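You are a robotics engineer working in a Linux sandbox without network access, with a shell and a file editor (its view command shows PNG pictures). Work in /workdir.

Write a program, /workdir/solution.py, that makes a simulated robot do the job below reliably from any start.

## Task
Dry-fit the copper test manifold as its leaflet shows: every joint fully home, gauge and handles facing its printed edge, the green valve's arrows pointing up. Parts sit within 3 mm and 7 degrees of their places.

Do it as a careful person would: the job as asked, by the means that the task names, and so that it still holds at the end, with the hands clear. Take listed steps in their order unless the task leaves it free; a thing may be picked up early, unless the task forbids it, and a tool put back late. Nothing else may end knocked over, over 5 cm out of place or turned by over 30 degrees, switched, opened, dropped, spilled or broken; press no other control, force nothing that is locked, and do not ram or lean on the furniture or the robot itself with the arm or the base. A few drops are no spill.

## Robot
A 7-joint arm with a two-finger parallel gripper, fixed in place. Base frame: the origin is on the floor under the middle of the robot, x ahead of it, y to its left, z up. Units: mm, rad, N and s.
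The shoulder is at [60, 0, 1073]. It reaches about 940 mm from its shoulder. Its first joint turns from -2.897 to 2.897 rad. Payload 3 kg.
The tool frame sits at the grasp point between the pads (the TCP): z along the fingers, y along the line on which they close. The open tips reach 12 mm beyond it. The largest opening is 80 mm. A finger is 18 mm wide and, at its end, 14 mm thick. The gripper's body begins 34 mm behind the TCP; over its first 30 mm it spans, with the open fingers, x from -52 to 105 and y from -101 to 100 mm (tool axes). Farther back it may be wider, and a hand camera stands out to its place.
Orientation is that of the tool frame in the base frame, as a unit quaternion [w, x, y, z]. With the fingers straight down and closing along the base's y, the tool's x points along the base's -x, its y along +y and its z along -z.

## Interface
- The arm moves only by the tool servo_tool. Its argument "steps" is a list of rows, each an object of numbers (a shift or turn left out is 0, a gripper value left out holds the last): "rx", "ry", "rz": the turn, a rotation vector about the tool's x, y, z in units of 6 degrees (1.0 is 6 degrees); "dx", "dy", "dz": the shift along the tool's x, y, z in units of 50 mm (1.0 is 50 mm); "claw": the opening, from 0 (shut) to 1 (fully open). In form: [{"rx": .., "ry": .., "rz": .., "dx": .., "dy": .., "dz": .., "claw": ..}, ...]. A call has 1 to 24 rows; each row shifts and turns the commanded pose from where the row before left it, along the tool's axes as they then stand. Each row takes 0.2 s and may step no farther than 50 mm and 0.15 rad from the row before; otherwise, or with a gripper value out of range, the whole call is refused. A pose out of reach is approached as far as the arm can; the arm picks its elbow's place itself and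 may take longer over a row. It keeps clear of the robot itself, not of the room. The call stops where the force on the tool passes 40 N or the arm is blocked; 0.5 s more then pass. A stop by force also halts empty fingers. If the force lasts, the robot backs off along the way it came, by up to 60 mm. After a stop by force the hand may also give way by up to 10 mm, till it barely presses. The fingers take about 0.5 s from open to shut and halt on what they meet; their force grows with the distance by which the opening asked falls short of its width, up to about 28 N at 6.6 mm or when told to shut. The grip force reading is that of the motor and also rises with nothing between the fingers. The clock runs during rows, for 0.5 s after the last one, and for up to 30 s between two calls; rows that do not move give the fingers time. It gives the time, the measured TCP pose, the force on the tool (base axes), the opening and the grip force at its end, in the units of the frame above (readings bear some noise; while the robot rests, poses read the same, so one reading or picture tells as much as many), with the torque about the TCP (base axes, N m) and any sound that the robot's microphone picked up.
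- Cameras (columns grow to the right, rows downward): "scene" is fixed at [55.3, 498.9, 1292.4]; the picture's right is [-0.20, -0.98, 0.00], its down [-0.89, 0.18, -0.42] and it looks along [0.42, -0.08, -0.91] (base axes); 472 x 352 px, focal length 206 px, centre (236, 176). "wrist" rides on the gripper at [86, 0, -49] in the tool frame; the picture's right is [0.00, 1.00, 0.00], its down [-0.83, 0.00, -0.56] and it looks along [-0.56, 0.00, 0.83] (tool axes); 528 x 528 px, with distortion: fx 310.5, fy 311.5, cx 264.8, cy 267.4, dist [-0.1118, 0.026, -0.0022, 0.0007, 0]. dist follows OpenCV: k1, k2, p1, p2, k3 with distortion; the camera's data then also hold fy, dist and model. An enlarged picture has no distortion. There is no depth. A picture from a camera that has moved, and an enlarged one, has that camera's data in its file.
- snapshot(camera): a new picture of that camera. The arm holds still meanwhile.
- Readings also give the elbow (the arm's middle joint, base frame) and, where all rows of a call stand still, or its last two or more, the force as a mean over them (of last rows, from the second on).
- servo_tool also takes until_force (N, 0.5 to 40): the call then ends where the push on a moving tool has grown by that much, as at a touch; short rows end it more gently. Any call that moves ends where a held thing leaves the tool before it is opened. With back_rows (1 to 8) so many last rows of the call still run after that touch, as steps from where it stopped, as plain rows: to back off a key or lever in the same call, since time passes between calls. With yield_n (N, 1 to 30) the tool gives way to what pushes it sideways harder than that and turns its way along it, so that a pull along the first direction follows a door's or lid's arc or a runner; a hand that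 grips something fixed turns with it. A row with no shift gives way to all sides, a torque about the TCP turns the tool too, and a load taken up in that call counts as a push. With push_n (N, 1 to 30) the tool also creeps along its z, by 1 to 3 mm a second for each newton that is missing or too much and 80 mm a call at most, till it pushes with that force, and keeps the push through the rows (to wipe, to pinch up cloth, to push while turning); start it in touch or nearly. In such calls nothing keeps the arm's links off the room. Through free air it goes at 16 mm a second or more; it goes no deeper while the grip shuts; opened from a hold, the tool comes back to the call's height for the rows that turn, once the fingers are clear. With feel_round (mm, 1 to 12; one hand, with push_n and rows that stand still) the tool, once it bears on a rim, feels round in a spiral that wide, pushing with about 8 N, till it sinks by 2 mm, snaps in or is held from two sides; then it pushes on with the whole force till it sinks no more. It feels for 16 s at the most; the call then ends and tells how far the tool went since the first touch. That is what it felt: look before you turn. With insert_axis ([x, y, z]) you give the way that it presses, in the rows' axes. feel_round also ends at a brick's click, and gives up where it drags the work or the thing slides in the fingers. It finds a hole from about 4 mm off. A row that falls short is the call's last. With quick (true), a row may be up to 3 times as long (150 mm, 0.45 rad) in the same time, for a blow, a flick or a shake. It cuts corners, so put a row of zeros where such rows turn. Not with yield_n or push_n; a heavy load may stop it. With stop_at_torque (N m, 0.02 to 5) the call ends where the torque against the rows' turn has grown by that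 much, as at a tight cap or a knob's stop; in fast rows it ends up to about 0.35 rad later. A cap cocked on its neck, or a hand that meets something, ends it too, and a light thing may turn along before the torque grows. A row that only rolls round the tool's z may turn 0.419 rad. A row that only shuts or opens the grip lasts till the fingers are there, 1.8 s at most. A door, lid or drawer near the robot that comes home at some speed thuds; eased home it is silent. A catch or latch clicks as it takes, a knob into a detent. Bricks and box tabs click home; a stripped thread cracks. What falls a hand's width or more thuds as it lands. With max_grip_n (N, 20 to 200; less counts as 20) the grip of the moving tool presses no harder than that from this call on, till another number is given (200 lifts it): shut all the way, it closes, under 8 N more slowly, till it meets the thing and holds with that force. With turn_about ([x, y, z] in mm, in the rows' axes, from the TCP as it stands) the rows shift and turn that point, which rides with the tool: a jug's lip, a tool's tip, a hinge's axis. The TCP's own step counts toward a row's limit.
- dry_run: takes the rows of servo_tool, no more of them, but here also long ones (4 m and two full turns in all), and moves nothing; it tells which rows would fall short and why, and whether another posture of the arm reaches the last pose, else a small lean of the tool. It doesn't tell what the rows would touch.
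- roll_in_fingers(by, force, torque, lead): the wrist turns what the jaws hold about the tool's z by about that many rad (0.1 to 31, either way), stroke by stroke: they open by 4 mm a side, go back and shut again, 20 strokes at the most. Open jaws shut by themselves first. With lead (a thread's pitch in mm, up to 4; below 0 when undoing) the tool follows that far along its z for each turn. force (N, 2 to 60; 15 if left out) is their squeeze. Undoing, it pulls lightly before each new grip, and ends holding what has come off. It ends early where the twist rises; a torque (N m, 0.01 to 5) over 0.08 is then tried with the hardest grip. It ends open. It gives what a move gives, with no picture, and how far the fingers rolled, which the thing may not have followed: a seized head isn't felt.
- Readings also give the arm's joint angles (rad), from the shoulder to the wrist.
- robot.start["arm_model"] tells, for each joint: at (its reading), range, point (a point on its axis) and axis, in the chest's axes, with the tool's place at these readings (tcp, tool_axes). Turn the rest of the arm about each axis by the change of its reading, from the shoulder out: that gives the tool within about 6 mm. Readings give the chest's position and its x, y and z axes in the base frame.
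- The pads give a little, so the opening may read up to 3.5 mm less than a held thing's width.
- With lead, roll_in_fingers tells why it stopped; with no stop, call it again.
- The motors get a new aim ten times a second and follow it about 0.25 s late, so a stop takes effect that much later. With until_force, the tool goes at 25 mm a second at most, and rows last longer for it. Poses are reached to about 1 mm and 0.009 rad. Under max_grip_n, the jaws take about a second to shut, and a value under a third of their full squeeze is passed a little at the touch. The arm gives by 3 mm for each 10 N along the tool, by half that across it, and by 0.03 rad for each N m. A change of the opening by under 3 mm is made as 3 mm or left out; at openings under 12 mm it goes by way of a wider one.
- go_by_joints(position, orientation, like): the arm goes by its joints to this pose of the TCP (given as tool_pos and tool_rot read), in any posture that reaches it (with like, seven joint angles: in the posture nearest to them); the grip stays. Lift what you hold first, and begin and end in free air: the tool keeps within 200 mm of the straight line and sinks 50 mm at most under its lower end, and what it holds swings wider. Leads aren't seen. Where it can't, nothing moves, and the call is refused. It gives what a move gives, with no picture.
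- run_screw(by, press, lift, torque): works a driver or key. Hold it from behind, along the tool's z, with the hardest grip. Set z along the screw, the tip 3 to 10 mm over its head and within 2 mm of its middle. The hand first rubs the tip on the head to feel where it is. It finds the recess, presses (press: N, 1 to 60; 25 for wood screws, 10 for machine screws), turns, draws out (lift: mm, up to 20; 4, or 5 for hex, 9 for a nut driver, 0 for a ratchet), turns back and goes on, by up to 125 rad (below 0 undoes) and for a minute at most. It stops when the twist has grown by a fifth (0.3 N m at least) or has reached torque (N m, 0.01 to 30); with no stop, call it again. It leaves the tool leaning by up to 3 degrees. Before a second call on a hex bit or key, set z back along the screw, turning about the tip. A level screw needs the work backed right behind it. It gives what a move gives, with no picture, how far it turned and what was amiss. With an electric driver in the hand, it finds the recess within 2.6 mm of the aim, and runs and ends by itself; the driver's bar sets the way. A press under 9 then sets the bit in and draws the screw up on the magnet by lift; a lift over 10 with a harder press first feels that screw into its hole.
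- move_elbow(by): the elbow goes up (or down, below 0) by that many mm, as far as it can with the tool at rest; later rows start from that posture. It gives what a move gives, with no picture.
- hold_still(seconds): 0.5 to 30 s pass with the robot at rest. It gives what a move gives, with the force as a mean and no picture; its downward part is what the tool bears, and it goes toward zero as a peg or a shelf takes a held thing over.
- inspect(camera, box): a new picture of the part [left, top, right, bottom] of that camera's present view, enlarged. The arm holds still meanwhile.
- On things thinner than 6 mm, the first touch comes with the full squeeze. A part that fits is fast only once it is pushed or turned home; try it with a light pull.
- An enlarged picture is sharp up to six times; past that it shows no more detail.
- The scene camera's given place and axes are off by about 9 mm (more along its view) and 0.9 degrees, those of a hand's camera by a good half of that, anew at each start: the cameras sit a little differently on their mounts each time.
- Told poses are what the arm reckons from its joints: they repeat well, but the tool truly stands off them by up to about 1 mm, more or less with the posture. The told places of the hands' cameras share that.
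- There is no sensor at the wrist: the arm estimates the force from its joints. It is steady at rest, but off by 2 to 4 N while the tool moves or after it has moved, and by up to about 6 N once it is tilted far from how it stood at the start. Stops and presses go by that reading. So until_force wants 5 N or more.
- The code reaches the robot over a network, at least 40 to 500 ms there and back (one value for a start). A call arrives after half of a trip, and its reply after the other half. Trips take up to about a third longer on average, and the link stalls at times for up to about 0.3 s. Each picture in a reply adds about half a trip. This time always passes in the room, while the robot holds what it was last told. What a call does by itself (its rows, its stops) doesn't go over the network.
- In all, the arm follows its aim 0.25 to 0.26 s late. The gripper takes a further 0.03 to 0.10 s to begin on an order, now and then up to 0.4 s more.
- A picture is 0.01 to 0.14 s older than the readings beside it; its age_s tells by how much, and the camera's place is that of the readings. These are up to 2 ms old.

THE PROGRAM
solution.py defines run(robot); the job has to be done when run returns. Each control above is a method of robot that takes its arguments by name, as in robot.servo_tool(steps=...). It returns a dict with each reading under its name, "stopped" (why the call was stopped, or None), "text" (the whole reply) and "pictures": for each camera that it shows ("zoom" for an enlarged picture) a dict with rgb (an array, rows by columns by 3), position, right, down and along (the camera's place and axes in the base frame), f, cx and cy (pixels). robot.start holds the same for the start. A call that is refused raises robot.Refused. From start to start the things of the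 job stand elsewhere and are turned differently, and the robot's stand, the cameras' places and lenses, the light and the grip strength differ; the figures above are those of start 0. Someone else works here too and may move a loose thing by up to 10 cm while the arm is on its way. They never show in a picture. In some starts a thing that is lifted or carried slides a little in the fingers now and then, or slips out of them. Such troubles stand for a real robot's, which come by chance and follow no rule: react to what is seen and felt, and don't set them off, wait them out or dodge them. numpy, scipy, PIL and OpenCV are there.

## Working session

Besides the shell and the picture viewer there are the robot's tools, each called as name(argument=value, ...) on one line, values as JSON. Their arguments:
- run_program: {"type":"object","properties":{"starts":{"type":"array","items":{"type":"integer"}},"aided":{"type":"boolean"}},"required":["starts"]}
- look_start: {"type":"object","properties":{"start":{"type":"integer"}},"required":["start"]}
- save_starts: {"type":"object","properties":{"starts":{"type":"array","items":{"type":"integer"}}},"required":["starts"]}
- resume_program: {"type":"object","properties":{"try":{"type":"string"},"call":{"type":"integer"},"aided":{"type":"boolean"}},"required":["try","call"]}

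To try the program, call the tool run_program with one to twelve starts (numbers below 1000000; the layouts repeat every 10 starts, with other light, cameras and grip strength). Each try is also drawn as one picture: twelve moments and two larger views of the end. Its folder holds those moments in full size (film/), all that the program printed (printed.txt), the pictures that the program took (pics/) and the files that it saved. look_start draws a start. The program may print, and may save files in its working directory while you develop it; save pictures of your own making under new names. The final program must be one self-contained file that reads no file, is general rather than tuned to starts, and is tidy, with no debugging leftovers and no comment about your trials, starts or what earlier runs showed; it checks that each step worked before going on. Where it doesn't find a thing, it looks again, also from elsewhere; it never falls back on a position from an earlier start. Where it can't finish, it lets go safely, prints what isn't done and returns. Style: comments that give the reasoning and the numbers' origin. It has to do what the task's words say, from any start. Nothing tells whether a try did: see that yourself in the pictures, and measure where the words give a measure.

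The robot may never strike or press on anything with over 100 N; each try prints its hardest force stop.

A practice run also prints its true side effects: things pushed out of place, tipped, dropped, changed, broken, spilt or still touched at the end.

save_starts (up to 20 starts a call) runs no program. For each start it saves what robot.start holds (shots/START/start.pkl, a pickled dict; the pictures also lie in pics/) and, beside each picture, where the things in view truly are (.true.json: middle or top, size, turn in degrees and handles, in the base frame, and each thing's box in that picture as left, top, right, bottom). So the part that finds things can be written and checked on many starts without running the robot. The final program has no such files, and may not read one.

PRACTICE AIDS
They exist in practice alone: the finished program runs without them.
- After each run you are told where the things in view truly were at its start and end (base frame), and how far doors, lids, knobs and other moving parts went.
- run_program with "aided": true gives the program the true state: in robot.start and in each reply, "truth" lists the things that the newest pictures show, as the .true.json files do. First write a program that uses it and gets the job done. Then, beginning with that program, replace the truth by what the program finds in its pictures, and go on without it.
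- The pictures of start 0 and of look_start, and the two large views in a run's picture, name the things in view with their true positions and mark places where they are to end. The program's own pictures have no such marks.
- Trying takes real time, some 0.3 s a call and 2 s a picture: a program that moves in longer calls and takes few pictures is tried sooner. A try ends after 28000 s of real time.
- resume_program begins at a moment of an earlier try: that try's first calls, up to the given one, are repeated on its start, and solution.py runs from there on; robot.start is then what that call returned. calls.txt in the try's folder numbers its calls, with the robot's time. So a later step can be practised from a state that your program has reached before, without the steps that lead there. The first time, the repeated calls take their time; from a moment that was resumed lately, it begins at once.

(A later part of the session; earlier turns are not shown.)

```bash
cd /workdir; cat src/i_job.py
```

```text
# ----------------------------------------------------------------------------- the job

HOVER = 13.0        # a part waits so far over its joint; the camera then still sees the rim below it
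ASIDE = 130.0       # a part put down keeps so far from the sockets, out of the hand's way there


class Job:
    def __init__(self, robot):
        self.arm = Arm(robot)
        self.planner, self.scene = self.arm.planner, None

    def things(self, *without):
        return self.scene.things(*without) if self.scene else []

    # ---- looking

    def tour(self, target, number, distances, pitches, radius=None, subject=None, lowest=0.0):
        """Pictures of a target from so many directions, as different as the arm can make them
        and, if there is a subject, with as little as possible in front of it."""
        arm, things = self.arm, self.things()
        poses, looks, costs = self.planner.viewpoints(arm.camera, target, distances, pitches, things, lowest)
        if subject is not None:
            probes = apply(subject.pose, subject.kind.probes[:16])
            near = [t for t in self.things(subject) if t.distance(target) < 200]
            for i, eye in enumerate(apply(poses, arm.camera.in_tool[None, :3, 3])[:, 0]):
                hidden = [t.kind.shape.hides(apply(inverse(t.pose), eye), apply(inverse(t.pose), probes), 3) for t in near]
                costs[i] += 2.5 * np.any(hidden, 0).mean()
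        views = []
        while len(views) < number and np.isfinite(costs).any():
            swing = np.abs(arm.chain.roll(poses) - arm.chain.roll(arm.tool))
            best = np.argmin(costs + 0.12 * swing)
            try:
                arm.go(poses[best], things)
            except Mishap as mishap:
                log('view', mishap)  # dev
                costs[best] = np.inf
                continue
            views.append(arm.picture(None if radius is None else target, radius))
            costs += 3 * ramp(angle_between(looks, looks[best]), 1.1, 0)
        return views

    def overview(self, target, number):
        """Whole pictures from above everything on the bench."""
        return self.tour(target, number, (400, 460), (55, 68, 82), lowest=self.scene.bench + 295)

    def get_bearings(self):
        """Finds the manifold, calibrates the camera on it and surveys the bench."""
        arm, shoulder = self.arm, self.arm.chain.shoulder
        arm.shift(Z * max(arm.ceiling - 30 - arm.tool[2, 3], 1))
        pads = []
        for opening, box in ((24, [165, 320, 365, 520]), (80, [90, 178, 440, 528])):
            arm.open(opening)
            pads.append(arm.camera.take(arm.robot.inspect(camera='wrist', box=box)['pictures']['zoom'], arm.opening))
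        views, manifold = [], None
        for azimuths in ((60, 22, -16), (-55, 3, 41, 100), (-95, 140)):
            for azimuth in np.radians(azimuths):
                place = shoulder + rot(Z * azimuth) @ (430, 0, 10)
                arm.go(pose(downward(azimuth, -0.15), place), [])
                views.append(arm.picture())
            arm.camera.cast = arm.camera.cast + bench_tint(views)
            manifold = find_manifold(views)
            if manifold:
                break
        else:
            raise Mishap('the manifold was not found')
        scene = self.scene = Scene(manifold)
        self.planner.bench = scene.bench
        for x in (400, 190, -30, -240, -440):
            views += self.overview(apply(manifold.pose, (x, -30, 30)), 3)
        arm.camera.cast = arm.camera.cast + bench_tint(views)
        scene.manifold = calibrate(arm.camera, manifold, views, pads)
        self.planner.bench, arm.ceiling = scene.bench, scene.bench + 340
        scene.find_furniture(views)
        scene.review(views, apply(scene.manifold.pose, (-40, -40, 55)), (1100, 560, 100))
        scene.map_bench(views)
        report(self)  # dev

    def search_near(self, point):
        """Looks over the bench round a point for parts that have been moved or have fallen."""
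        middle = np.append(point[:2], self.scene.bench + 30)
        found = self.scene.review(self.overview(middle, 4), middle + 40 * Z, (520, 520, 130))
        log('search_near', [(t.kind.name, self.scene.local(t.centre).round(), round(t.merit, 2)) for t in found])  # dev

    def search_all(self, kind):
        """Looks over the bench again, bit by bit and from closer by, till a part of this kind shows."""
        scene = self.scene
        for x, y in [(x, 20) for x in (-100, 130, -330, 350, -530)] + [(x, -170) for x in (-420, -140, 140, 400)] + [(560, 0)]:
            middle = apply(scene.manifold.pose, (x, y, 35))
            views = self.tour(middle, 4, (300, 380), (45, 65, 85))
            if any(part.kind is kind for part in scene.review(views, middle + 40 * Z, (360, 420, 140))):
                return
        raise Lost(f'no {kind.name} can be found')

    def examine(self, part):
        """Looks closely at a part and its neighbours. Gives the part as it's found afresh, and
        the views; it may also turn out to be another kind, or to be gone."""
        scene, middle = self.scene, part.centre
        views = self.tour(middle, 2, (240, 320), (38, 52, 70), 70 + part.kind.shape.reach, part)
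        scene.loose.remove(part)
        found = scene.review(views, middle, (150, 150, 70 + 2 * part.kind.shape.reach))
        log('examine', part.kind.name, scene.local(middle), [(t.kind.name, scene.local(t.centre).round(1), round(t.merit, 2), t.note) for t in found])  # dev
        same = [t for t in found if t.kind is part.kind]
        if not same:
            self.search_near(middle)
            raise Mishap(f'the {part.kind.name} is not where it was seen')
        part = min(same, key=lambda t: np.linalg.norm(t.centre - middle))
        if part.kind is CHECK and arrow_vote(part, views, self.things(part)) < 0:
            part.pose = part.pose @ CHECK.flip(X)
        return part, views

    # ---- choosing

    def slot_pose(self, slot):
        return self.scene.manifold.pose @ slot.pose

    def spots(self, part, things):
        """A few free places on the bench, near the part and out of the way, with a fee for each."""
        places = self.scene.places[self.scene.off_row(self.scene.places) > ASIDE]
        free = np.minimum(gap(places + 18 * Z, things, 100), 100)
        radius = np.linalg.norm((places - self.arm.chain.shoulder)[:, :2], axis=1)
        fees = (100 - free) / 40 + np.linalg.norm(places - part.centre, axis=1) / 500 + np.abs(radius - 560) / 400
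        fees[free < part.kind.shape.reach + 8] = np.inf
        chosen = []
        while len(chosen) < 5 and np.isfinite(fees).any():
            chosen.append((places[fees.argmin()], fees.min()))
            fees[np.linalg.norm(places - chosen[-1][0], axis=1) < 90] = np.inf
        return chosen

    def plan_aside(self, part, things, lying=False):
        """A Move that stands the part on a free spot, or lays it there."""
        spots, kind = self.spots(part, things), part.kind
        if not spots:
            return None
        rests = [rot(X * np.pi / 2), rot(-X * np.pi / 2)] if lying else [kind.standing]
        if lying and kind.spins:
            rests = [rests[0] @ rot(Z * k * np.pi / 2) for k in range(4)]
        goals, fees = [], []
        for rest in rests:
            points = kind.shape.skin(3) @ rest.T
            foot = np.append((rest @ kind.shape.centre)[:2] * lying, points[:, 2].min())
            for turn in rot(np.outer(np.arange(12) * np.pi / 6, Z)):
                goals += [pose(turn @ rest, place - turn @ foot) for place, _ in spots]
                fees += [fee - spots[0][1] for _, fee in spots]
        return self.planner.plan(part, things, np.array(goals), np.array(fees), weight=0.5)

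    def plan_fit(self, part, slot, things):
        return self.planner.plan(part, things, self.slot_pose(slot) @ equivalents(part.kind, flips=part.kind is BEND))

    def access(self, part, things):
        """What it costs to take hold of a part; 5 stands for all that's worse."""
        move = self.planner.plan(part, things, limit=5)
        return move.cost if move else 5

    def choose(self, kind):
        """Of the loose parts of a kind, one that matched well, is easy to take and near the sockets."""
        def rank(part):
            return min(self.scene.off_row(part.centre) / 70, 3) + 30 * max(0.65 - part.merit, 0)

        parts = sorted((part for part in self.scene.loose if part.kind is kind), key=rank)
        best, least = parts[0], np.inf
        for part in parts if len(parts) > 1 else []:
            if rank(part) < least and (cost := rank(part) + self.access(part, self.things(part))) < least:
                best, least = part, cost
        return best

    def shut_in(self, slot, chosen):
        """A part that the hand would no longer get at with ease once this slot is filled."""
        ghost = Thing(slot.kind, self.slot_pose(slot))
        for part in self.scene.loose:
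            if part is not chosen and part.merit > 0.45 and gap(part.skin(8), [ghost], 120).min() < 120:
                later = self.access(part, self.things(part, chosen) + [ghost])
                if later > 1.8 and later > self.access(part, self.things(part)) + 1:
                    return part

    # ---- handling

    def pick(self, move, views):
        """Takes the part, after a last look from just before it."""
        arm, scene, part = self.arm, self.scene, move.part
        goal = move.source @ move.grip
        arm.go(goal @ pose(p=-STAND_OFF * Z), self.things(), then=goal)
        view = arm.picture(part.centre, part.kind.shape.reach + 15)
        seen = polish(Thing(part.kind, move.source), views + [view], self.things(part), FREE, (1.5, 0.7))
        in_sight, right = scene.shows(part, [view])
        alone = polish(seen, [view], self.things(part), FREE / 10, (0.7,))
        log('pick', (seen.centre - part.centre), np.degrees(rotvec(seen.pose[:3, :3] @ move.source[:3, :3].T)), seen.merit, alone.merit, in_sight, right)  # dev
        if alone.merit < 0.3 or (in_sight > 0.3 and right < 0.4):
            raise Mishap(f'the {part.kind.name} has been moved')
        goal = seen.pose @ move.grip
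        arm.open(move.opening)
        near = goal @ pose(p=-32 * Z)
        arm.settle(near)
        if arm.feel(line(arm.tool, goal, 5), 8) and np.linalg.norm((arm.tool - goal)[:3, 3]) > 3:
            self.withdraw()
            raise Mishap(f'the fingers met something on the way to the {part.kind.name}')
        arm.shut()
        log('grip', arm.opening, move.width, (inverse(goal) @ arm.tool)[:3, 3])  # dev
        # The pads give, so the opening reads up to 3.5 mm less; a hexagon may be held by its flats.
        if not -5.5 < arm.opening - move.width < 2.5:
            self.withdraw(move.opening)
            raise Mishap(f'the fingers did not close on the {part.kind.name} as planned')
        scene.loose.remove(part)
        arm.held = Thing(part.kind, inverse(arm.tool) @ seen.pose)
        arm.held.pose[1, 3] = inverse(move.grip)[1, 3]      # the pads have centred it
        arm.shift(Z * (JOINT + 10))

    def withdraw(self, opening=None):
        """Lets go, and backs off along the fingers."""
        arm = self.arm
        if opening is not None:
            arm.open(opening)
        arm.glide(line(arm.tool, arm.tool @ pose(p=-STAND_OFF * Z), 12))
        arm.open(80)

    def check_load(self, view):
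        """Measures how the part sits in the hand. The pads hold it square to themselves, but it
        may have slid or swivelled between them."""
        arm = self.arm
        tight = polish(arm.load, [view], [], [1, 0.4, 1, 0.015, 0.02, 0.02], (1.5, 0.8, 0.4), arm.tool)
        best = tight
        starts = [nudge(np.array([x, 0, z, 0, turn, 0])) for x, z, turn in
                  ((0, 0, 0), (0, 5, 0), (0, 0, 0.15), (0, 0, -0.15), (4, 0, 0), (-4, 0, 0))]
        for start in starts[:1 if tight.merit > 0.6 else None]:
            slid = polish(Thing(tight.kind, arm.tool @ start @ arm.held.pose), [view], [],
                          [4, 0.4, 6, 0.015, 0.12, 0.06], (4, 2, 1, 0.4), arm.tool)
            if slid.merit > max(best.merit, tight.merit + 0.06):
                best = slid
        held = inverse(arm.tool) @ best.pose
        change = held @ inverse(arm.held.pose)
        log('load', change[:3, 3], np.degrees(rotvec(change[:3, :3])), tight.merit, best.merit)  # dev
        arm.held = Thing(best.kind, held, best.merit)

    def carry(self, goal, height):
        """Carries the load to so high over a pose of the part."""
        grip = inverse(self.arm.held.pose)
        self.arm.go(shifted(goal, Z * height) @ grip, self.things(), then=goal @ grip)

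    def put_down(self, move):
        """Sets the load down on the bench, by touch."""
        arm, kind = self.arm, move.part.kind
        self.carry(move.goal, 25)
        self.check_load(arm.picture(arm.load.centre, kind.shape.reach + 10))
        goal = move.goal @ inverse(arm.held.pose)
        arm.settle(shifted(goal, Z * 8))
        touched = arm.feel(line(arm.tool, shifted(goal, -Z * 4), 1.5), 5)
        log('put', touched, (arm.tool - goal)[:3, 3])  # dev
        self.scene.loose.append(arm.load)
        self.withdraw(move.opening)

    def joint_pose(self, slot, goal, views):
        """The goal moved onto the joint as the views show it; a stack may lean a little."""
        if not slot.below:
            plate = polish(self.scene.manifold, views, [self.arm.load], [1, 1, 1e-3, 1e-5, 1e-5, 1e-5], (1.5, 0.7),
                           close_to=goal[:3, 3])
            return shifted(goal, (plate.pose - self.scene.manifold.pose)[:3, 3])
        mouths = []
        for below in slot.below:
            part = self.scene.fitted[below]
            seen = polish(part, views, self.things(part) + [self.arm.load], [1.5, 1.5, 1e-3, 0.005, 0.005, 0.02], (2, 1, 0.5))
            mouths.append(apply(seen.pose, Z * (part.kind.height - JOINT / 2)))
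            log('joint', (seen.centre - part.centre), seen.merit)  # dev
        turn = np.eye(3)
        if len(mouths) == 2:
            turn = rot(Z * wrap(heading(mouths[1] - mouths[0]) - heading(self.scene.manifold.pose[:3, 0])))
        return pose(turn @ goal[:3, :3], np.append(np.mean(mouths, 0)[:2], goal[2, 3]))

    def push_home(self, goal):
        """Lowers the load into its joint by touch. Gives how far it stays above the goal."""
        arm = self.arm

        def proud():
            return arm.load.pose[2, 3] - goal[2, 3]

        grip = inverse(arm.held.pose)
        arm.settle(shifted(goal, Z * (JOINT + 3)) @ grip)
        arm.feel(line(arm.tool, shifted(goal, -Z * 2) @ grip, 2), 7)
        log('touch', proud(), arm.now['force'])  # dev
        down = {'insert_axis': (-Z @ arm.tool[:3, :3]).tolist()}
        if proud() > JOINT - 6:
            arm.servo([{}, {}], push_n=12, feel_round=5, **down)
            log('round', proud(), arm.now['force'], arm.now['text'][-200:])  # dev
        if proud() < JOINT - 4:
            arm.feel(line(arm.tool, shifted(arm.tool, -Z * (max(proud(), 0) + 7)), 1), 16)
            log('push', proud(), arm.now['force'], (arm.load.pose - goal)[:2, 3])  # dev
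        return proud()

    def insert(self, move, slot):
        """Carries the load over its joint, lines it up by sight and pushes it home."""
        arm, kind = self.arm, slot.kind
        goal = move.goal
        self.carry(goal, JOINT + HOVER + 15)
        for _ in range(4):
            for _ in range(3):
                ends = np.array([arm.tool[:3, 3], arm.load.pose[:3, 3], goal[:3, 3]])
                middle = (ends[0] + ends[2]) / 2
                view = arm.picture(middle, np.linalg.norm(ends - middle, axis=1).max() + (30 if kind is BEND else 5))
                self.check_load(view)
                goal = self.joint_pose(slot, move.goal, [view])
                hover = shifted(goal, Z * (JOINT + HOVER)) @ inverse(arm.held.pose)
                off = np.abs(hover - arm.tool)[:3].dot([30, 30, 30, 1]).max()
                arm.settle(hover)
                if off < 5:
                    break
            if self.push_home(goal) < 2.5:
                self.scene.fitted[slot] = Thing(kind, goal)
                return self.withdraw(move.opening)
            arm.shift(Z * max(goal[2, 3] + JOINT + HOVER - arm.load.pose[2, 3], 1))
        raise Mishap(f'{slot.name} would not go home')

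    def verify(self, slot):
        """Looks at a fitted part from the side, where its height shows. Gives its faults: how far
        it stands above its place (mm) and how far it's turned (rad)."""
        scene, part = self.scene, self.scene.fitted[slot]
        views = self.tour(part.centre, 2, (230, 320), (25, 40), part.kind.shape.reach + 20, part)
        seen = polish(part, views, self.things(part), [2, 2, 4, 0.03, 0.03, 0.1], (3, 1.5, 0.7))
        _, right = scene.shows(seen, views)
        fault = inverse(self.slot_pose(slot)) @ seen.pose
        turn = 0.0 if part.kind.spins else heading(fault[:3, 0])
        log('verify', slot.name, fault[:3, 3], np.degrees(fault[:2, 2]), np.degrees(turn), seen.merit, right)  # dev
        if seen.merit < 0.35 or right < 0.4:
            del scene.fitted[slot]
            self.search_near(part.centre)
            raise Mishap(f'{slot.name} is not in its joint')
        scene.fitted[slot] = seen
        return fault[2, 3], turn

    def advance(self, slot):
        """One move of one part toward filling the slot."""
        if not any(part.kind is slot.kind for part in self.scene.loose):
            self.search_all(slot.kind)
        part = self.choose(slot.kind)
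        part = self.shut_in(slot, part) or part
        part, views = self.examine(part)
        things, move = self.things(part), None
        if part.kind is slot.kind:
            move = self.plan_fit(part, slot, things)
        direct = move is not None
        if move is None:
            move = self.plan_aside(part, things) or self.plan_aside(part, things, lying=True)
        if move is None:
            raise Mishap(f'the hand cannot get at the {part.kind.name}')
        log('move', direct, move.cost, move.width, inverse(move.grip)[:3, 3], 'lean', [round(np.degrees(angle_between((T @ move.grip)[:3, 2], -Z))) for T in (move.source, move.goal)])  # dev
        self.pick(move, views)
        if direct:
            self.insert(move, slot)
            self.verify(slot)
        else:
            self.put_down(move)

    def fill(self, slot):
        for _ in range(12):
            try:
                self.advance(slot)
            except Dropped as mishap:
                log('MISHAP', mishap)  # dev
                where = self.arm.load.centre
                self.arm.open(80)
                self.search_near(where)
            except Mishap as mishap:
                log('MISHAP', mishap)  # dev
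                if self.arm.held:
                    raise
            if slot in self.scene.fitted:
                return
        raise Lost(f'{slot.name} could not be fitted')


class Lost(Exception):
    """The job can't go on."""


def run(robot):
    job = Job(robot)
    try:
        job.get_bearings()
        for slot in SLOTS:
            log('=====', slot.name, job.arm.now['t'])  # dev
            job.fill(slot)
    except (Mishap, Lost) as trouble:
        print('Not finished:', trouble)
    finish(job)  # dev
```

```bash
cd /workdir; cut -c1-260 runs/010_start13/log.txt; cat dev/dlib.py dev/truth.py
```

```text
[11 7s] manifold [601.23 168.81 742.31] -90.38 2.06 1.66
[46 33s] calibrate [-1.91  3.71  8.71] [ 2.78 -1.27 -3.33] [609.67 169.57 730.7 ] -89.96 0.73
[46 34s] calibrate [-1.97  3.54  8.71] [ 2.1  -0.95 -3.08] [609.74 169.67 730.77] -89.99 0.79
[46 34s] calibrate [-1.06  3.18  9.68] [ 2.38 -2.96 -3.41] [609.7  169.65 729.94] -90.00 0.78
[46 34s] pads 0.69
[46 69s] furniture ((pipe board [-289.  -67.] 0.73) (fittings board [ 308. -102.] 0.68) (leaflet [  9. 114.] 0.74)) lacking () 3149
[46 69s]    ball cock [  65. -146.   30.] 2 0.57
[46 69s]    ball cock [417. 122.  29.] 1 0.60
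[46 69s]    wheel valve [284.  26.  36.] 159 0.60
[46 69s]    gauge [202.  68.  39.] 0 0.69
[46 69s]    return bend [ 30. -51.  43.] 13 0.85
[46 69s]    long riser [-360.   16.   92.] 0 0.82
[46 69s]    medium riser [-252.   37.   55.] 180 0.74
[46 69s]    short riser [-415.  -94.   25.] 0 0.81
[46 69s]    medium riser [-306.   26.   56.] 1 0.71
[46 69s]    short riser [-114.   70.   26.] 1 0.77
[46 69s]    short riser [-128. -229.   26.] 0 0.69
[46 69s]    short riser [-412.   70.   25.] 1 0.80
[46 69s]    short riser [-357.   57.   25.] 1 0.70
[46 69s]    check valve [426.  -2.  28.] 1 0.77
[46 69s]    hose tail [-403. -182.   11.] 82 0.79
[46 69s]    silencer [53. 41. 45.] 0 0.85
[46 69s]    silencer [527.  15.  24.] 48 0.40
[46 69s] ===== the short riser over socket 1 80.00
[50 80s] examine short riser [-113.63   70.     26.  ] ((short riser [-113.9   70.4   25. ] 0.86 (((short 669 0.86)) 2.00 0.93)))
[50 80s] move True 0.52 16.00 [-8.56 -0.   43.05] lean (11 11)
[54 83s] pick [ 0.06  0.28 -0.08] [ 0.   -0.01 -5.45] 0.82 0.90 1.00 0.92
[58 85s] grip 15.10 16.00 [-0.02 -0.18 -0.45]
[63 90s] load [0.09 0.28 0.23] [-0.79 -0.12 -0.28] 0.77 0.77
[65 91s] load [-0.35 -0.03 -0.07] [ 0.48 -0.28  0.18] 0.76 0.76
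[68 94s] touch -0.48 (-1.20 0.20 3.40)
[69 95s] push -0.48 (0.00 0.80 1.40) [-0.08  0.64]
[78 99s] verify the short riser over socket 1 [-0.16 -1.04 -0.25] [0.17 1.6 ] 0.00 0.79 0.98
[78 99s] ===== the short riser over socket 5 167.40
[82 112s] examine short riser [-414.89  -93.85   25.21] ((short riser [-415.1  -93.9   25.3] 0.84 (((short 635 0.84)) 2.00 0.89)))
[82 113s] move True 0.03 16.00 [-0.   -0.   43.89] lean (0 0)
[84 114s] pick [ 0.03 -0.    0.06] [-0.02 -0.07 -8.26] 0.85 0.87 1.00 0.88
[88 116s] grip 15.10 16.00 [ 0.1  -0.86  0.84]
[94 123s] load [-0.25  0.12  0.47] [-0.32 -0.41 -0.01] 0.94 0.94
[96 124s] load [-0.47  0.01 -0.2 ] [-0.07 -0.08  0.  ] 0.96 0.96
[99 127s] touch 0.14 (-0.60 0.60 1.00)
[100 128s] push 0.04 (1.10 1.30 0.70) [0.55 0.46]
[107 132s] verify the short riser over socket 5 [-0.23 -0.14 -0.21] [0.23 0.44] 0.00 0.83 0.96
[107 132s] ===== the medium riser over socket 2 224.10
[111 138s] examine medium riser [-252.07   36.68   55.49] ((medium riser [-252.6   36.4   55.5] 0.85 (((mediu 753 0.85)) 1.70 0.93)))
[111 138s] move True 0.06 16.00 [-0.  -0.  69.5] lean (0 0)
[115 141s] pick [0.03 0.04 0.14] [ 0.03  0.22 -7.45] 0.83 0.85 0.85 0.88
[119 143s] grip 15.10 16.00 [ 0.52 -0.37 -0.34]
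[124 147s] load [-3.91 -0.06  0.31] [ 0.36  4.98 -0.21] 0.77 0.85
[126 148s] load [-0.05  0.03  0.1 ] [ 0.12  0.28 -0.04] 0.86 0.86
[129 150s] touch 20.84 (-1.50 1.20 -0.70)
[130 151s] round 13.13 (-0.50 1.60 -1.20) on: [0.0, -0.0, 1073.1]
chest axes: [[1.0, 0.0, 0.0], [0.0, 1.0, 0.0], [0.0, 0.0, 1.0]]
stopped in row 2: it sank and bears again, or is held from two sides; the commanded pose is now the measured one
[131 153s] push 3.68 (2.40 3.90 -1.30) [2.71 0.95]
[133 154s] load [-2.52  0.1   2.71] [-0.31  3.23  0.01] 0.80 0.88
[135 156s] load [-0.03  0.13  0.37] [ 0.06  0.1  -0.15] 0.88 0.88
[138 157s] touch 20.49 (-1.20 0.50 -0.20)
[139 162s] round 3.45 (-0.40 1.30 0.10) on: [0.0, -0.0, 1073.1]
chest axes: [[1.0, 0.0, 0.0], [0.0, 1.0, 0.0], [0.0, 0.0, 1.0]]
stopped in row 2: it sank and bears again, or is held from two sides; the commanded pose is now the measured one
[140 163s] push 3.22 (-0.60 1.70 0.60) [5.04 2.38]
[142 164s] load [-0.48  0.09  0.33] [-0.2  5.  -0.3] 0.78 0.90
[144 165s] load [-0.17 -0.19  0.02] [0.24 0.09 0.12] 0.88 0.88
[147 167s] touch 18.09 (-1.20 1.00 -0.20)
[148 171s] round 2.80 (-0.10 1.00 -0.30) on: [0.1, -0.0, 1073.1]
chest axes: [[1.0, 0.0, 0.0], [0.0, 1.0, 0.0], [0.0, 0.0, 1.0]]
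stopped in row 2: it sank and bears again, or is held from two sides; the commanded pose is now the measured one
[149 172s] push 2.67 (-1.10 1.30 1.10) [5.44 3.31]
[151 174s] load [-0.34  0.11  0.16] [-0.08  4.52 -0.83] 0.80 0.93
[153 175s] load [ 0.22 -0.1   0.59] [ 0.24 -0.11 -0.02] 0.86 0.86
[156 176s] touch 16.84 (-0.60 0.90 -1.70)
[157 179s] round 5.49 (0.40 1.50 -0.80) on: [0.0, -0.0, 1073.1]
chest axes: [[1.0, 0.0, 0.0], [0.0, 1.0, 0.0], [0.0, 0.0, 1.0]]
stopped in row 2: it sank and bears again, or is held from two sides; the commanded pose is now the measured one
[158 181s] push 1.47 (0.50 1.30 2.00) [3.98 1.8 ]
[167 185s] verify the medium riser over socket 2 [ 0.13 -0.26  0.13] [-0.14  0.14] 0.00 0.86 0.96
[167 185s] ===== the medium riser over socket 3 328.50
[171 190s] examine silencer [53.49 40.84 45.28] ((silencer [53.3 40.6 44.9] 0.55 (((silen 597 0.55) (silen 69 0.18)) 2.00 0.88)))
[171 190s] move False 0.95 24.00 [-0.   -0.   23.67] lean (0 0)
[175 193s] pick [ 0.16  0.03 -0.13] [0.   0.57 0.03] 0.60 0.63 1.00 0.73
[179 195s] grip 20.90 24.00 [-0.07  0.22  0.21]
[184 201s] load [ 0.58 -0.14  0.08] [-0.19 -0.92 -0.05] 0.78 0.98
[186 203s] put True [ 0.11 -0.57  0.84]
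[195 210s] examine medium riser [-306.14   26.45   55.63] ((medium riser [-306.3   25.7   55.7] 0.78 (((short 535 0.54) (mediu 605 0.78)) 1.70 0.86)))
[195 211s] move True 0.64 16.00 [-26.6   -0.    64.21] lean (22 23)
[199 214s] pick [ 0.54 -0.2   0.01] [-0.08 -0.64 -1.36] 0.70 0.91 0.92 0.62
[203 217s] grip 15.10 16.00 [-0.32  0.51 -0.27]
[208 222s] load [-0.18  0.22  0.03] [ 0.3  -0.25  0.23] 0.83 0.83
[210 223s] load [-0.22  0.1   0.16] [0.17 0.   0.13] 0.83 0.83
[213 226s] touch 0.11 (-0.10 0.80 0.40)
[214 227s] push 0.11 (-0.90 0.70 0.90) [0.67 0.67]
[223 233s] verify the medium riser over socket 3 [-0.19 -0.11  0.04] [-0.06  0.17] 0.00 0.82 0.99
[223 233s] ===== the long riser over socket 4 423.10
[227 239s] examine return bend [ 29.99 -50.9   43.23] ((return bend [ 29.7 -51.1  43.8] 0.87 (((retur 1858 0.87) (retur -171 0.21)) 2.00 0.93)))
[227 239s] move False 0.49 16.50 [ 9.62 -0.   59.45] lean (25 11)
[229 240s] pick [-0.1  -0.05  0.04] [ 0.02  0.02 -0.12] 0.84 0.94 1.00 0.94
[233 242s] grip 15.70 16.50 [ 0.47 -0.14  0.53]
[238 247s] load [-0.33  0.39 -0.77] [-0.23  0.02  1.65] 0.92 0.92
[240 248s] put True [ 0.02 -0.73  1.11]
[247 256s] examine long riser [-360.08   16.23   91.52] ((long riser [-359.6   15.1   92.2] 0.81 (((long  1515 0.81)) 1.90 0.84)))
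[247 256s] move True 0.00 16.00 [ -0.    -0.   128.75] lean (0 0)
[249 258s] pick [ 1.45  0.9  -0.1 ] [ 0.16 -0.48 -1.93] 0.66 0.87 0.92 0.93
[253 260s] grip 14.80 16.00 [0.41 0.21 0.48]
[258 265s] load [-0.78  0.18  0.69] [-0.07  0.39 -0.  ] 0.98 0.98
[260 266s] load [-0.53 -0.42  0.59] [0.06 0.32 0.08] 0.98 0.98
[263 269s] touch -0.79 (-0.60 0.20 3.40)
[264 270s] push -0.89 (-1.00 0.60 2.70) [1.48 0.19]
[271 275s] verify the long riser over socket 4 [-0.19 -0.15 -0.05] [-0.14 -0.04] 0.00 0.93 0.95
[271 275s] ===== the ball cock over socket 1 506.10
[277 281s] examine ball cock [416.65 121.86  29.03] ((ball cock [416.2 121.6  29.3] 0.50 (((ball  410 0.50)) 2.00 0.82)))
[277 281s] move True 0.09 28.00 [-0.   -0.   36.43] lean (0 0)
[279 283s] pick [-0.14 -0.21 -0.33] [0.38 0.36 0.43] 0.53 0.57 1.00 0.77
[283 285s] grip 27.50 28.00 [-0.83  0.33 -0.03]
[289 291s] load [ 2.28  0.32 -3.97] [-0.13 -0.96 -4.01] 0.43 0.62
[289 291s] joint [ 0.03  0.17 -0.  ] 0.84
[291 292s] load [ 0.15 -0.29 -0.2 ] [ 0.22  0.04 -0.76] 0.56 0.56
[291 292s] joint [ 0.46  0.2  -0.  ] 0.84
[294 294s] touch 19.24 (-0.70 -0.20 0.30)
[295 296s] round 3.25 (-1.10 0.00 1.20) on: [0.0, -0.0, 1073.1]
chest axes: [[1.0, 0.0, 0.0], [0.0, 1.0, 0.0], [0.0, 0.0, 1.0]]
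stopped in row 2: it sank and bears again, or is held from two sides; the commanded pose is now the measured one
[296 298s] push 3.26 (-1.30 -0.10 2.10) [-1.48 -0.26]
[298 299s] load [ 0.4   0.27 -0.04] [-0.19 -0.14  0.52] 0.55 0.55
[298 299s] joint [ 0.38  0.26 -0.  ] 0.77
[301 301s] touch 19.60 (-2.00 1.40 0.20)
[302 304s] round 3.37 (-1.40 0.50 1.30) 1, -0.0, 1073.1]
chest axes: [[1.0, 0.0, 0.0001], [0.0, 1.0, 0.0], [-0.0001, 0.0, 1.0]]
stopped in row 2: it sank and bears again, or is held from two sides; the commanded pose is now the measured one
[303 305s] push 3.37 (-1.70 -0.40 2.20) [-1.43 -0.17]
[305 307s] load [ 0.09  0.01 -0.21] [ 0.02  0.11 -0.21] 0.56 0.56
[305 307s] joint [ 0.41  0.21 -0.  ] 0.81
[308 309s] touch 21.10 (0.00 0.50 0.40)
[309 313s] round 3.52 (-1.90 0.60 1.00) on: [0.0, -0.0, 1073.1]
chest axes: [[1.0, 0.0, 0.0], [0.0, 1.0, 0.0], [0.0, 0.0, 1.0]]
stopped in row 2: it sank and bears again, or is held from two sides; the commanded pose is now the measured one
[310 315s] push 3.42 (-2.30 0.60 1.40) [-1.95 -0.1 ]
[312 316s] load [ 0.28 -0.08  0.15] [ 0.12  0.05 -0.26] 0.56 0.56
[312 316s] joint [ 0.37  0.2  -0.  ] 0.81
[315 318s] touch 21.06 (-2.50 0.40 0.50)
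[316 323s] round 3.31 (-1.60 0.40 1.30) on: [0.0, -0.0, 1073.1]
chest axes: [[1.0, 0.0, 0.0], [0.0, 1.0, 0.0], [0.0, 0.0, 1.0]]
stopped in row 2: it sank and bears again, or is held from two sides; the commanded pose is now the measured one
[317 325s] push 3.21 (-1.70 -0.80 2.20) [-1.84 -0.22]
[318 326s] MISHAP the ball cock over socket 1 would not go home
import pickle,json,glob,sys,time
def log(*a,**k): print(*[np.round(x,2) if isinstance(x,(float,np.ndarray,np.floating)) else x for x in a],flush=True)
for _f in sorted(glob.glob('/workdir/src/*.py')): exec(compile(open(_f).read(),_f,'exec'))
np.set_printoptions(suppress=True,precision=2,linewidth=170)
def draw(view,pts,im=None,s=2,col=(0,255,0),cam=False):
    if im is None: im=cv2.resize(view.rgb[:,:,::-1],None,fx=s,fy=s,interpolation=cv2.INTER_CUBIC)
    uv=view.pixels(pts) if cam else view.project(pts)
    for u in uv[view.inside(uv)]:
        cv2.circle(im,tuple(int(round(c)) for c in ((u+0.5)*s-0.5)*4),3,col,-1,cv2.LINE_AA,2)
    return im
def grid(ims,cols,name,flip=False):
    h=max(i.shape[0] for i in ims); w=max(i.shape[1] for i in ims)
    ims=[np.pad(i[::-1,::-1] if flip else i,((0,h-i.shape[0]),(0,w-i.shape[1]),(0,0))) for i in ims]
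    while len(ims)%cols: ims.append(ims[0]*0)
    cv2.imwrite(name,np.vstack([np.hstack(ims[i:i+cols]) for i in range(0,len(ims),cols)]))
CAM = pose([[0, -.8266, -.5627], [1, 0, 0], [0, -.5627, .8266]], [85.9, 0, -48.3])
def loadcal(f,cam=None):
    cam=cam or Camera(CAM); vs=[]
    for tag,p,R,w,q,pic in pickle.load(open(f,'rb')):
        v=cam.take(pic,w); v.tag=tag; v.q=q; v.wide=pic.get('dist') is not None; vs.append(v)
    return cam,vs
def freefit(views,build,x0,prior,spreads,pitch=1.5,occl=None,rounds=3,verbose=False):
    """build(x,view)->(shape,T camera-from-model); dimensions may depend on x"""
    x=np.array(x0,float); x0=x.copy(); prior=np.array(prior,float)
    for spread in spreads:
      for _ in range(rounds):
        H=np.diag(1/prior**2); g=(x0-x)/prior**2; res=[]
        for v in views:
            def pts(x):
                sh,T=build(x,v); eye=inverse(T)[:3,3]
                f=[s.edges(eye,pitch) for s in sh.solids]
                return sh,T,eye,np.vstack([a for a,b in f]),np.vstack([b for a,b in f])
            sh,T,eye,P,Tn=pts(x)
            aside=0.05*unit(np.cross(P-eye,Tn))
            seen=~(sh.hides(eye,P+aside)&sh.hides(eye,P-aside))
            seen&=v.inside(v.pixels(apply(T,P)),4)
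            if occl: seen&=~occl(v,apply(T,P))
            if seen.sum()<5: continue
            uv=v.pixels(apply(T,P[seen])); al=unit(v.pixels(apply(T,P[seen]+0.2*Tn[seen]))-uv); n=np.column_stack([-al[:,1],al[:,0]])
            scale=v.K[0,0]/apply(T,P[seen])[:,2].mean(); width=max(spread*scale,0.8)
            off,w=Sight(v,None,None).nearest_edges(uv,n,width)
            res.append(np.median(np.abs(off[w>0.5]))/scale if (w>0.5).any() else np.nan)
            w=w/(1+(off/(0.7*width))**2)**2/max(0.6*scale,1.5)**2
            J=np.zeros((len(uv),len(x)))
            for i in range(len(x)):
                if prior[i]<1e-5: continue
                for sg in (1,-1):
                    d=np.zeros(len(x)); d[i]=sg*prior[i]*1e-4
                    _,T2,_,P2,_=pts(x+d)
                    if len(P2)==len(P):
                        J[:,i]=((v.pixels(apply(T2,P2[seen]))-uv)*n).sum(1)/d[i]; break
            J[np.abs(J).max(1)>1e4]=0
            H+=J.T@(J*w[:,None]); g+=J.T@(w*off)
        C=np.linalg.inv(H); x+=C@g
      if verbose: print(spread,x,np.array(res))
    return x,np.sqrt(np.diag(C)),np.array(res)
def six(x): return pose(rot(x[3:6]),x[:3])
def ortho(v,O,u,w,ur,wr,s=6,step=10,marks=None):
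    """metric picture of the plane through O with axes u (right), w (up)"""
    U=np.arange(ur[0],ur[1],1/s); W=np.arange(wr[1],wr[0],-1/s)
    P=np.array(O,float)+U[None,:,None]*u+W[:,None,None]*w
    im=np.ascontiguousarray(sample(v.rgb,v.project(P))[:,:,::-1]); ov=im.copy()
    for a in range(int(np.ceil(ur[0]/step))*step,int(ur[1])+1,step):
        x=int(round((a-ur[0])*s)); cv2.line(ov,(x,0),(x,len(W)),(255,255,0),1); cv2.putText(im,str(a),(x+1,len(W)-3),0,0.33,(0,255,255),1);cv2.putText(ov,str(a),(x+1,len(W)-3),0,0.33,(0,255,255),1)
    for a in range(int(np.ceil(wr[0]/step))*step,int(wr[1])+1,step):
        y=int(round((wr[1]-a)*s)); cv2.line(ov,(0,y),(len(U),y),(255,255,0),1); cv2.putText(im,str(a),(1,y-2),0,0.33,(0,255,255),1);cv2.putText(ov,str(a),(1,y-2),0,0.33,(0,255,255),1)
    return cv2.addWeighted(im,0.65,ov,0.35,0)
def loadpic(f,m):
    j=json.load(open(f+'.json')); j['rgb']=cv2.imread(f+'.png')[:,:,::-1].copy(); return j
def survey(s):
    cam,vs=loadcal(f'/workdir/runs/009_start{s}/cal.pkl'); cam.error,cam.cast,M=pickle.load(open('/workdir/dev/cal9.pkl','rb'))[s]
    return cam,[v for v in vs if v.wide],M
import json
NAMES={'short copper riser':'short riser','medium copper riser':'medium riser','long copper riser':'long riser','blue ball cock':'ball cock','wheel valve':'wheel valve','check valve':'check valve','hose tail':'hose tail','air silencer':'silencer','manifold gauge':'gauge','return bend':'return bend'}
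def truth(s):
    out=[]
    for k in (s%10,s%10+10):
        for c in ('scene','wrist'):
            for t in json.load(open(f'/workdir/shots/{k}/pics/000_{c}.true.json'))['things']:
                if t['name'] in NAMES and not any(NAMES[t['name']]==o[0] and sum(abs(a-b) for a,b in zip(o[1],t['centre']))<8 for o in out): out.append((NAMES[t['name']],t['centre'],t['yaw'],t['tilt']))
    return out
```

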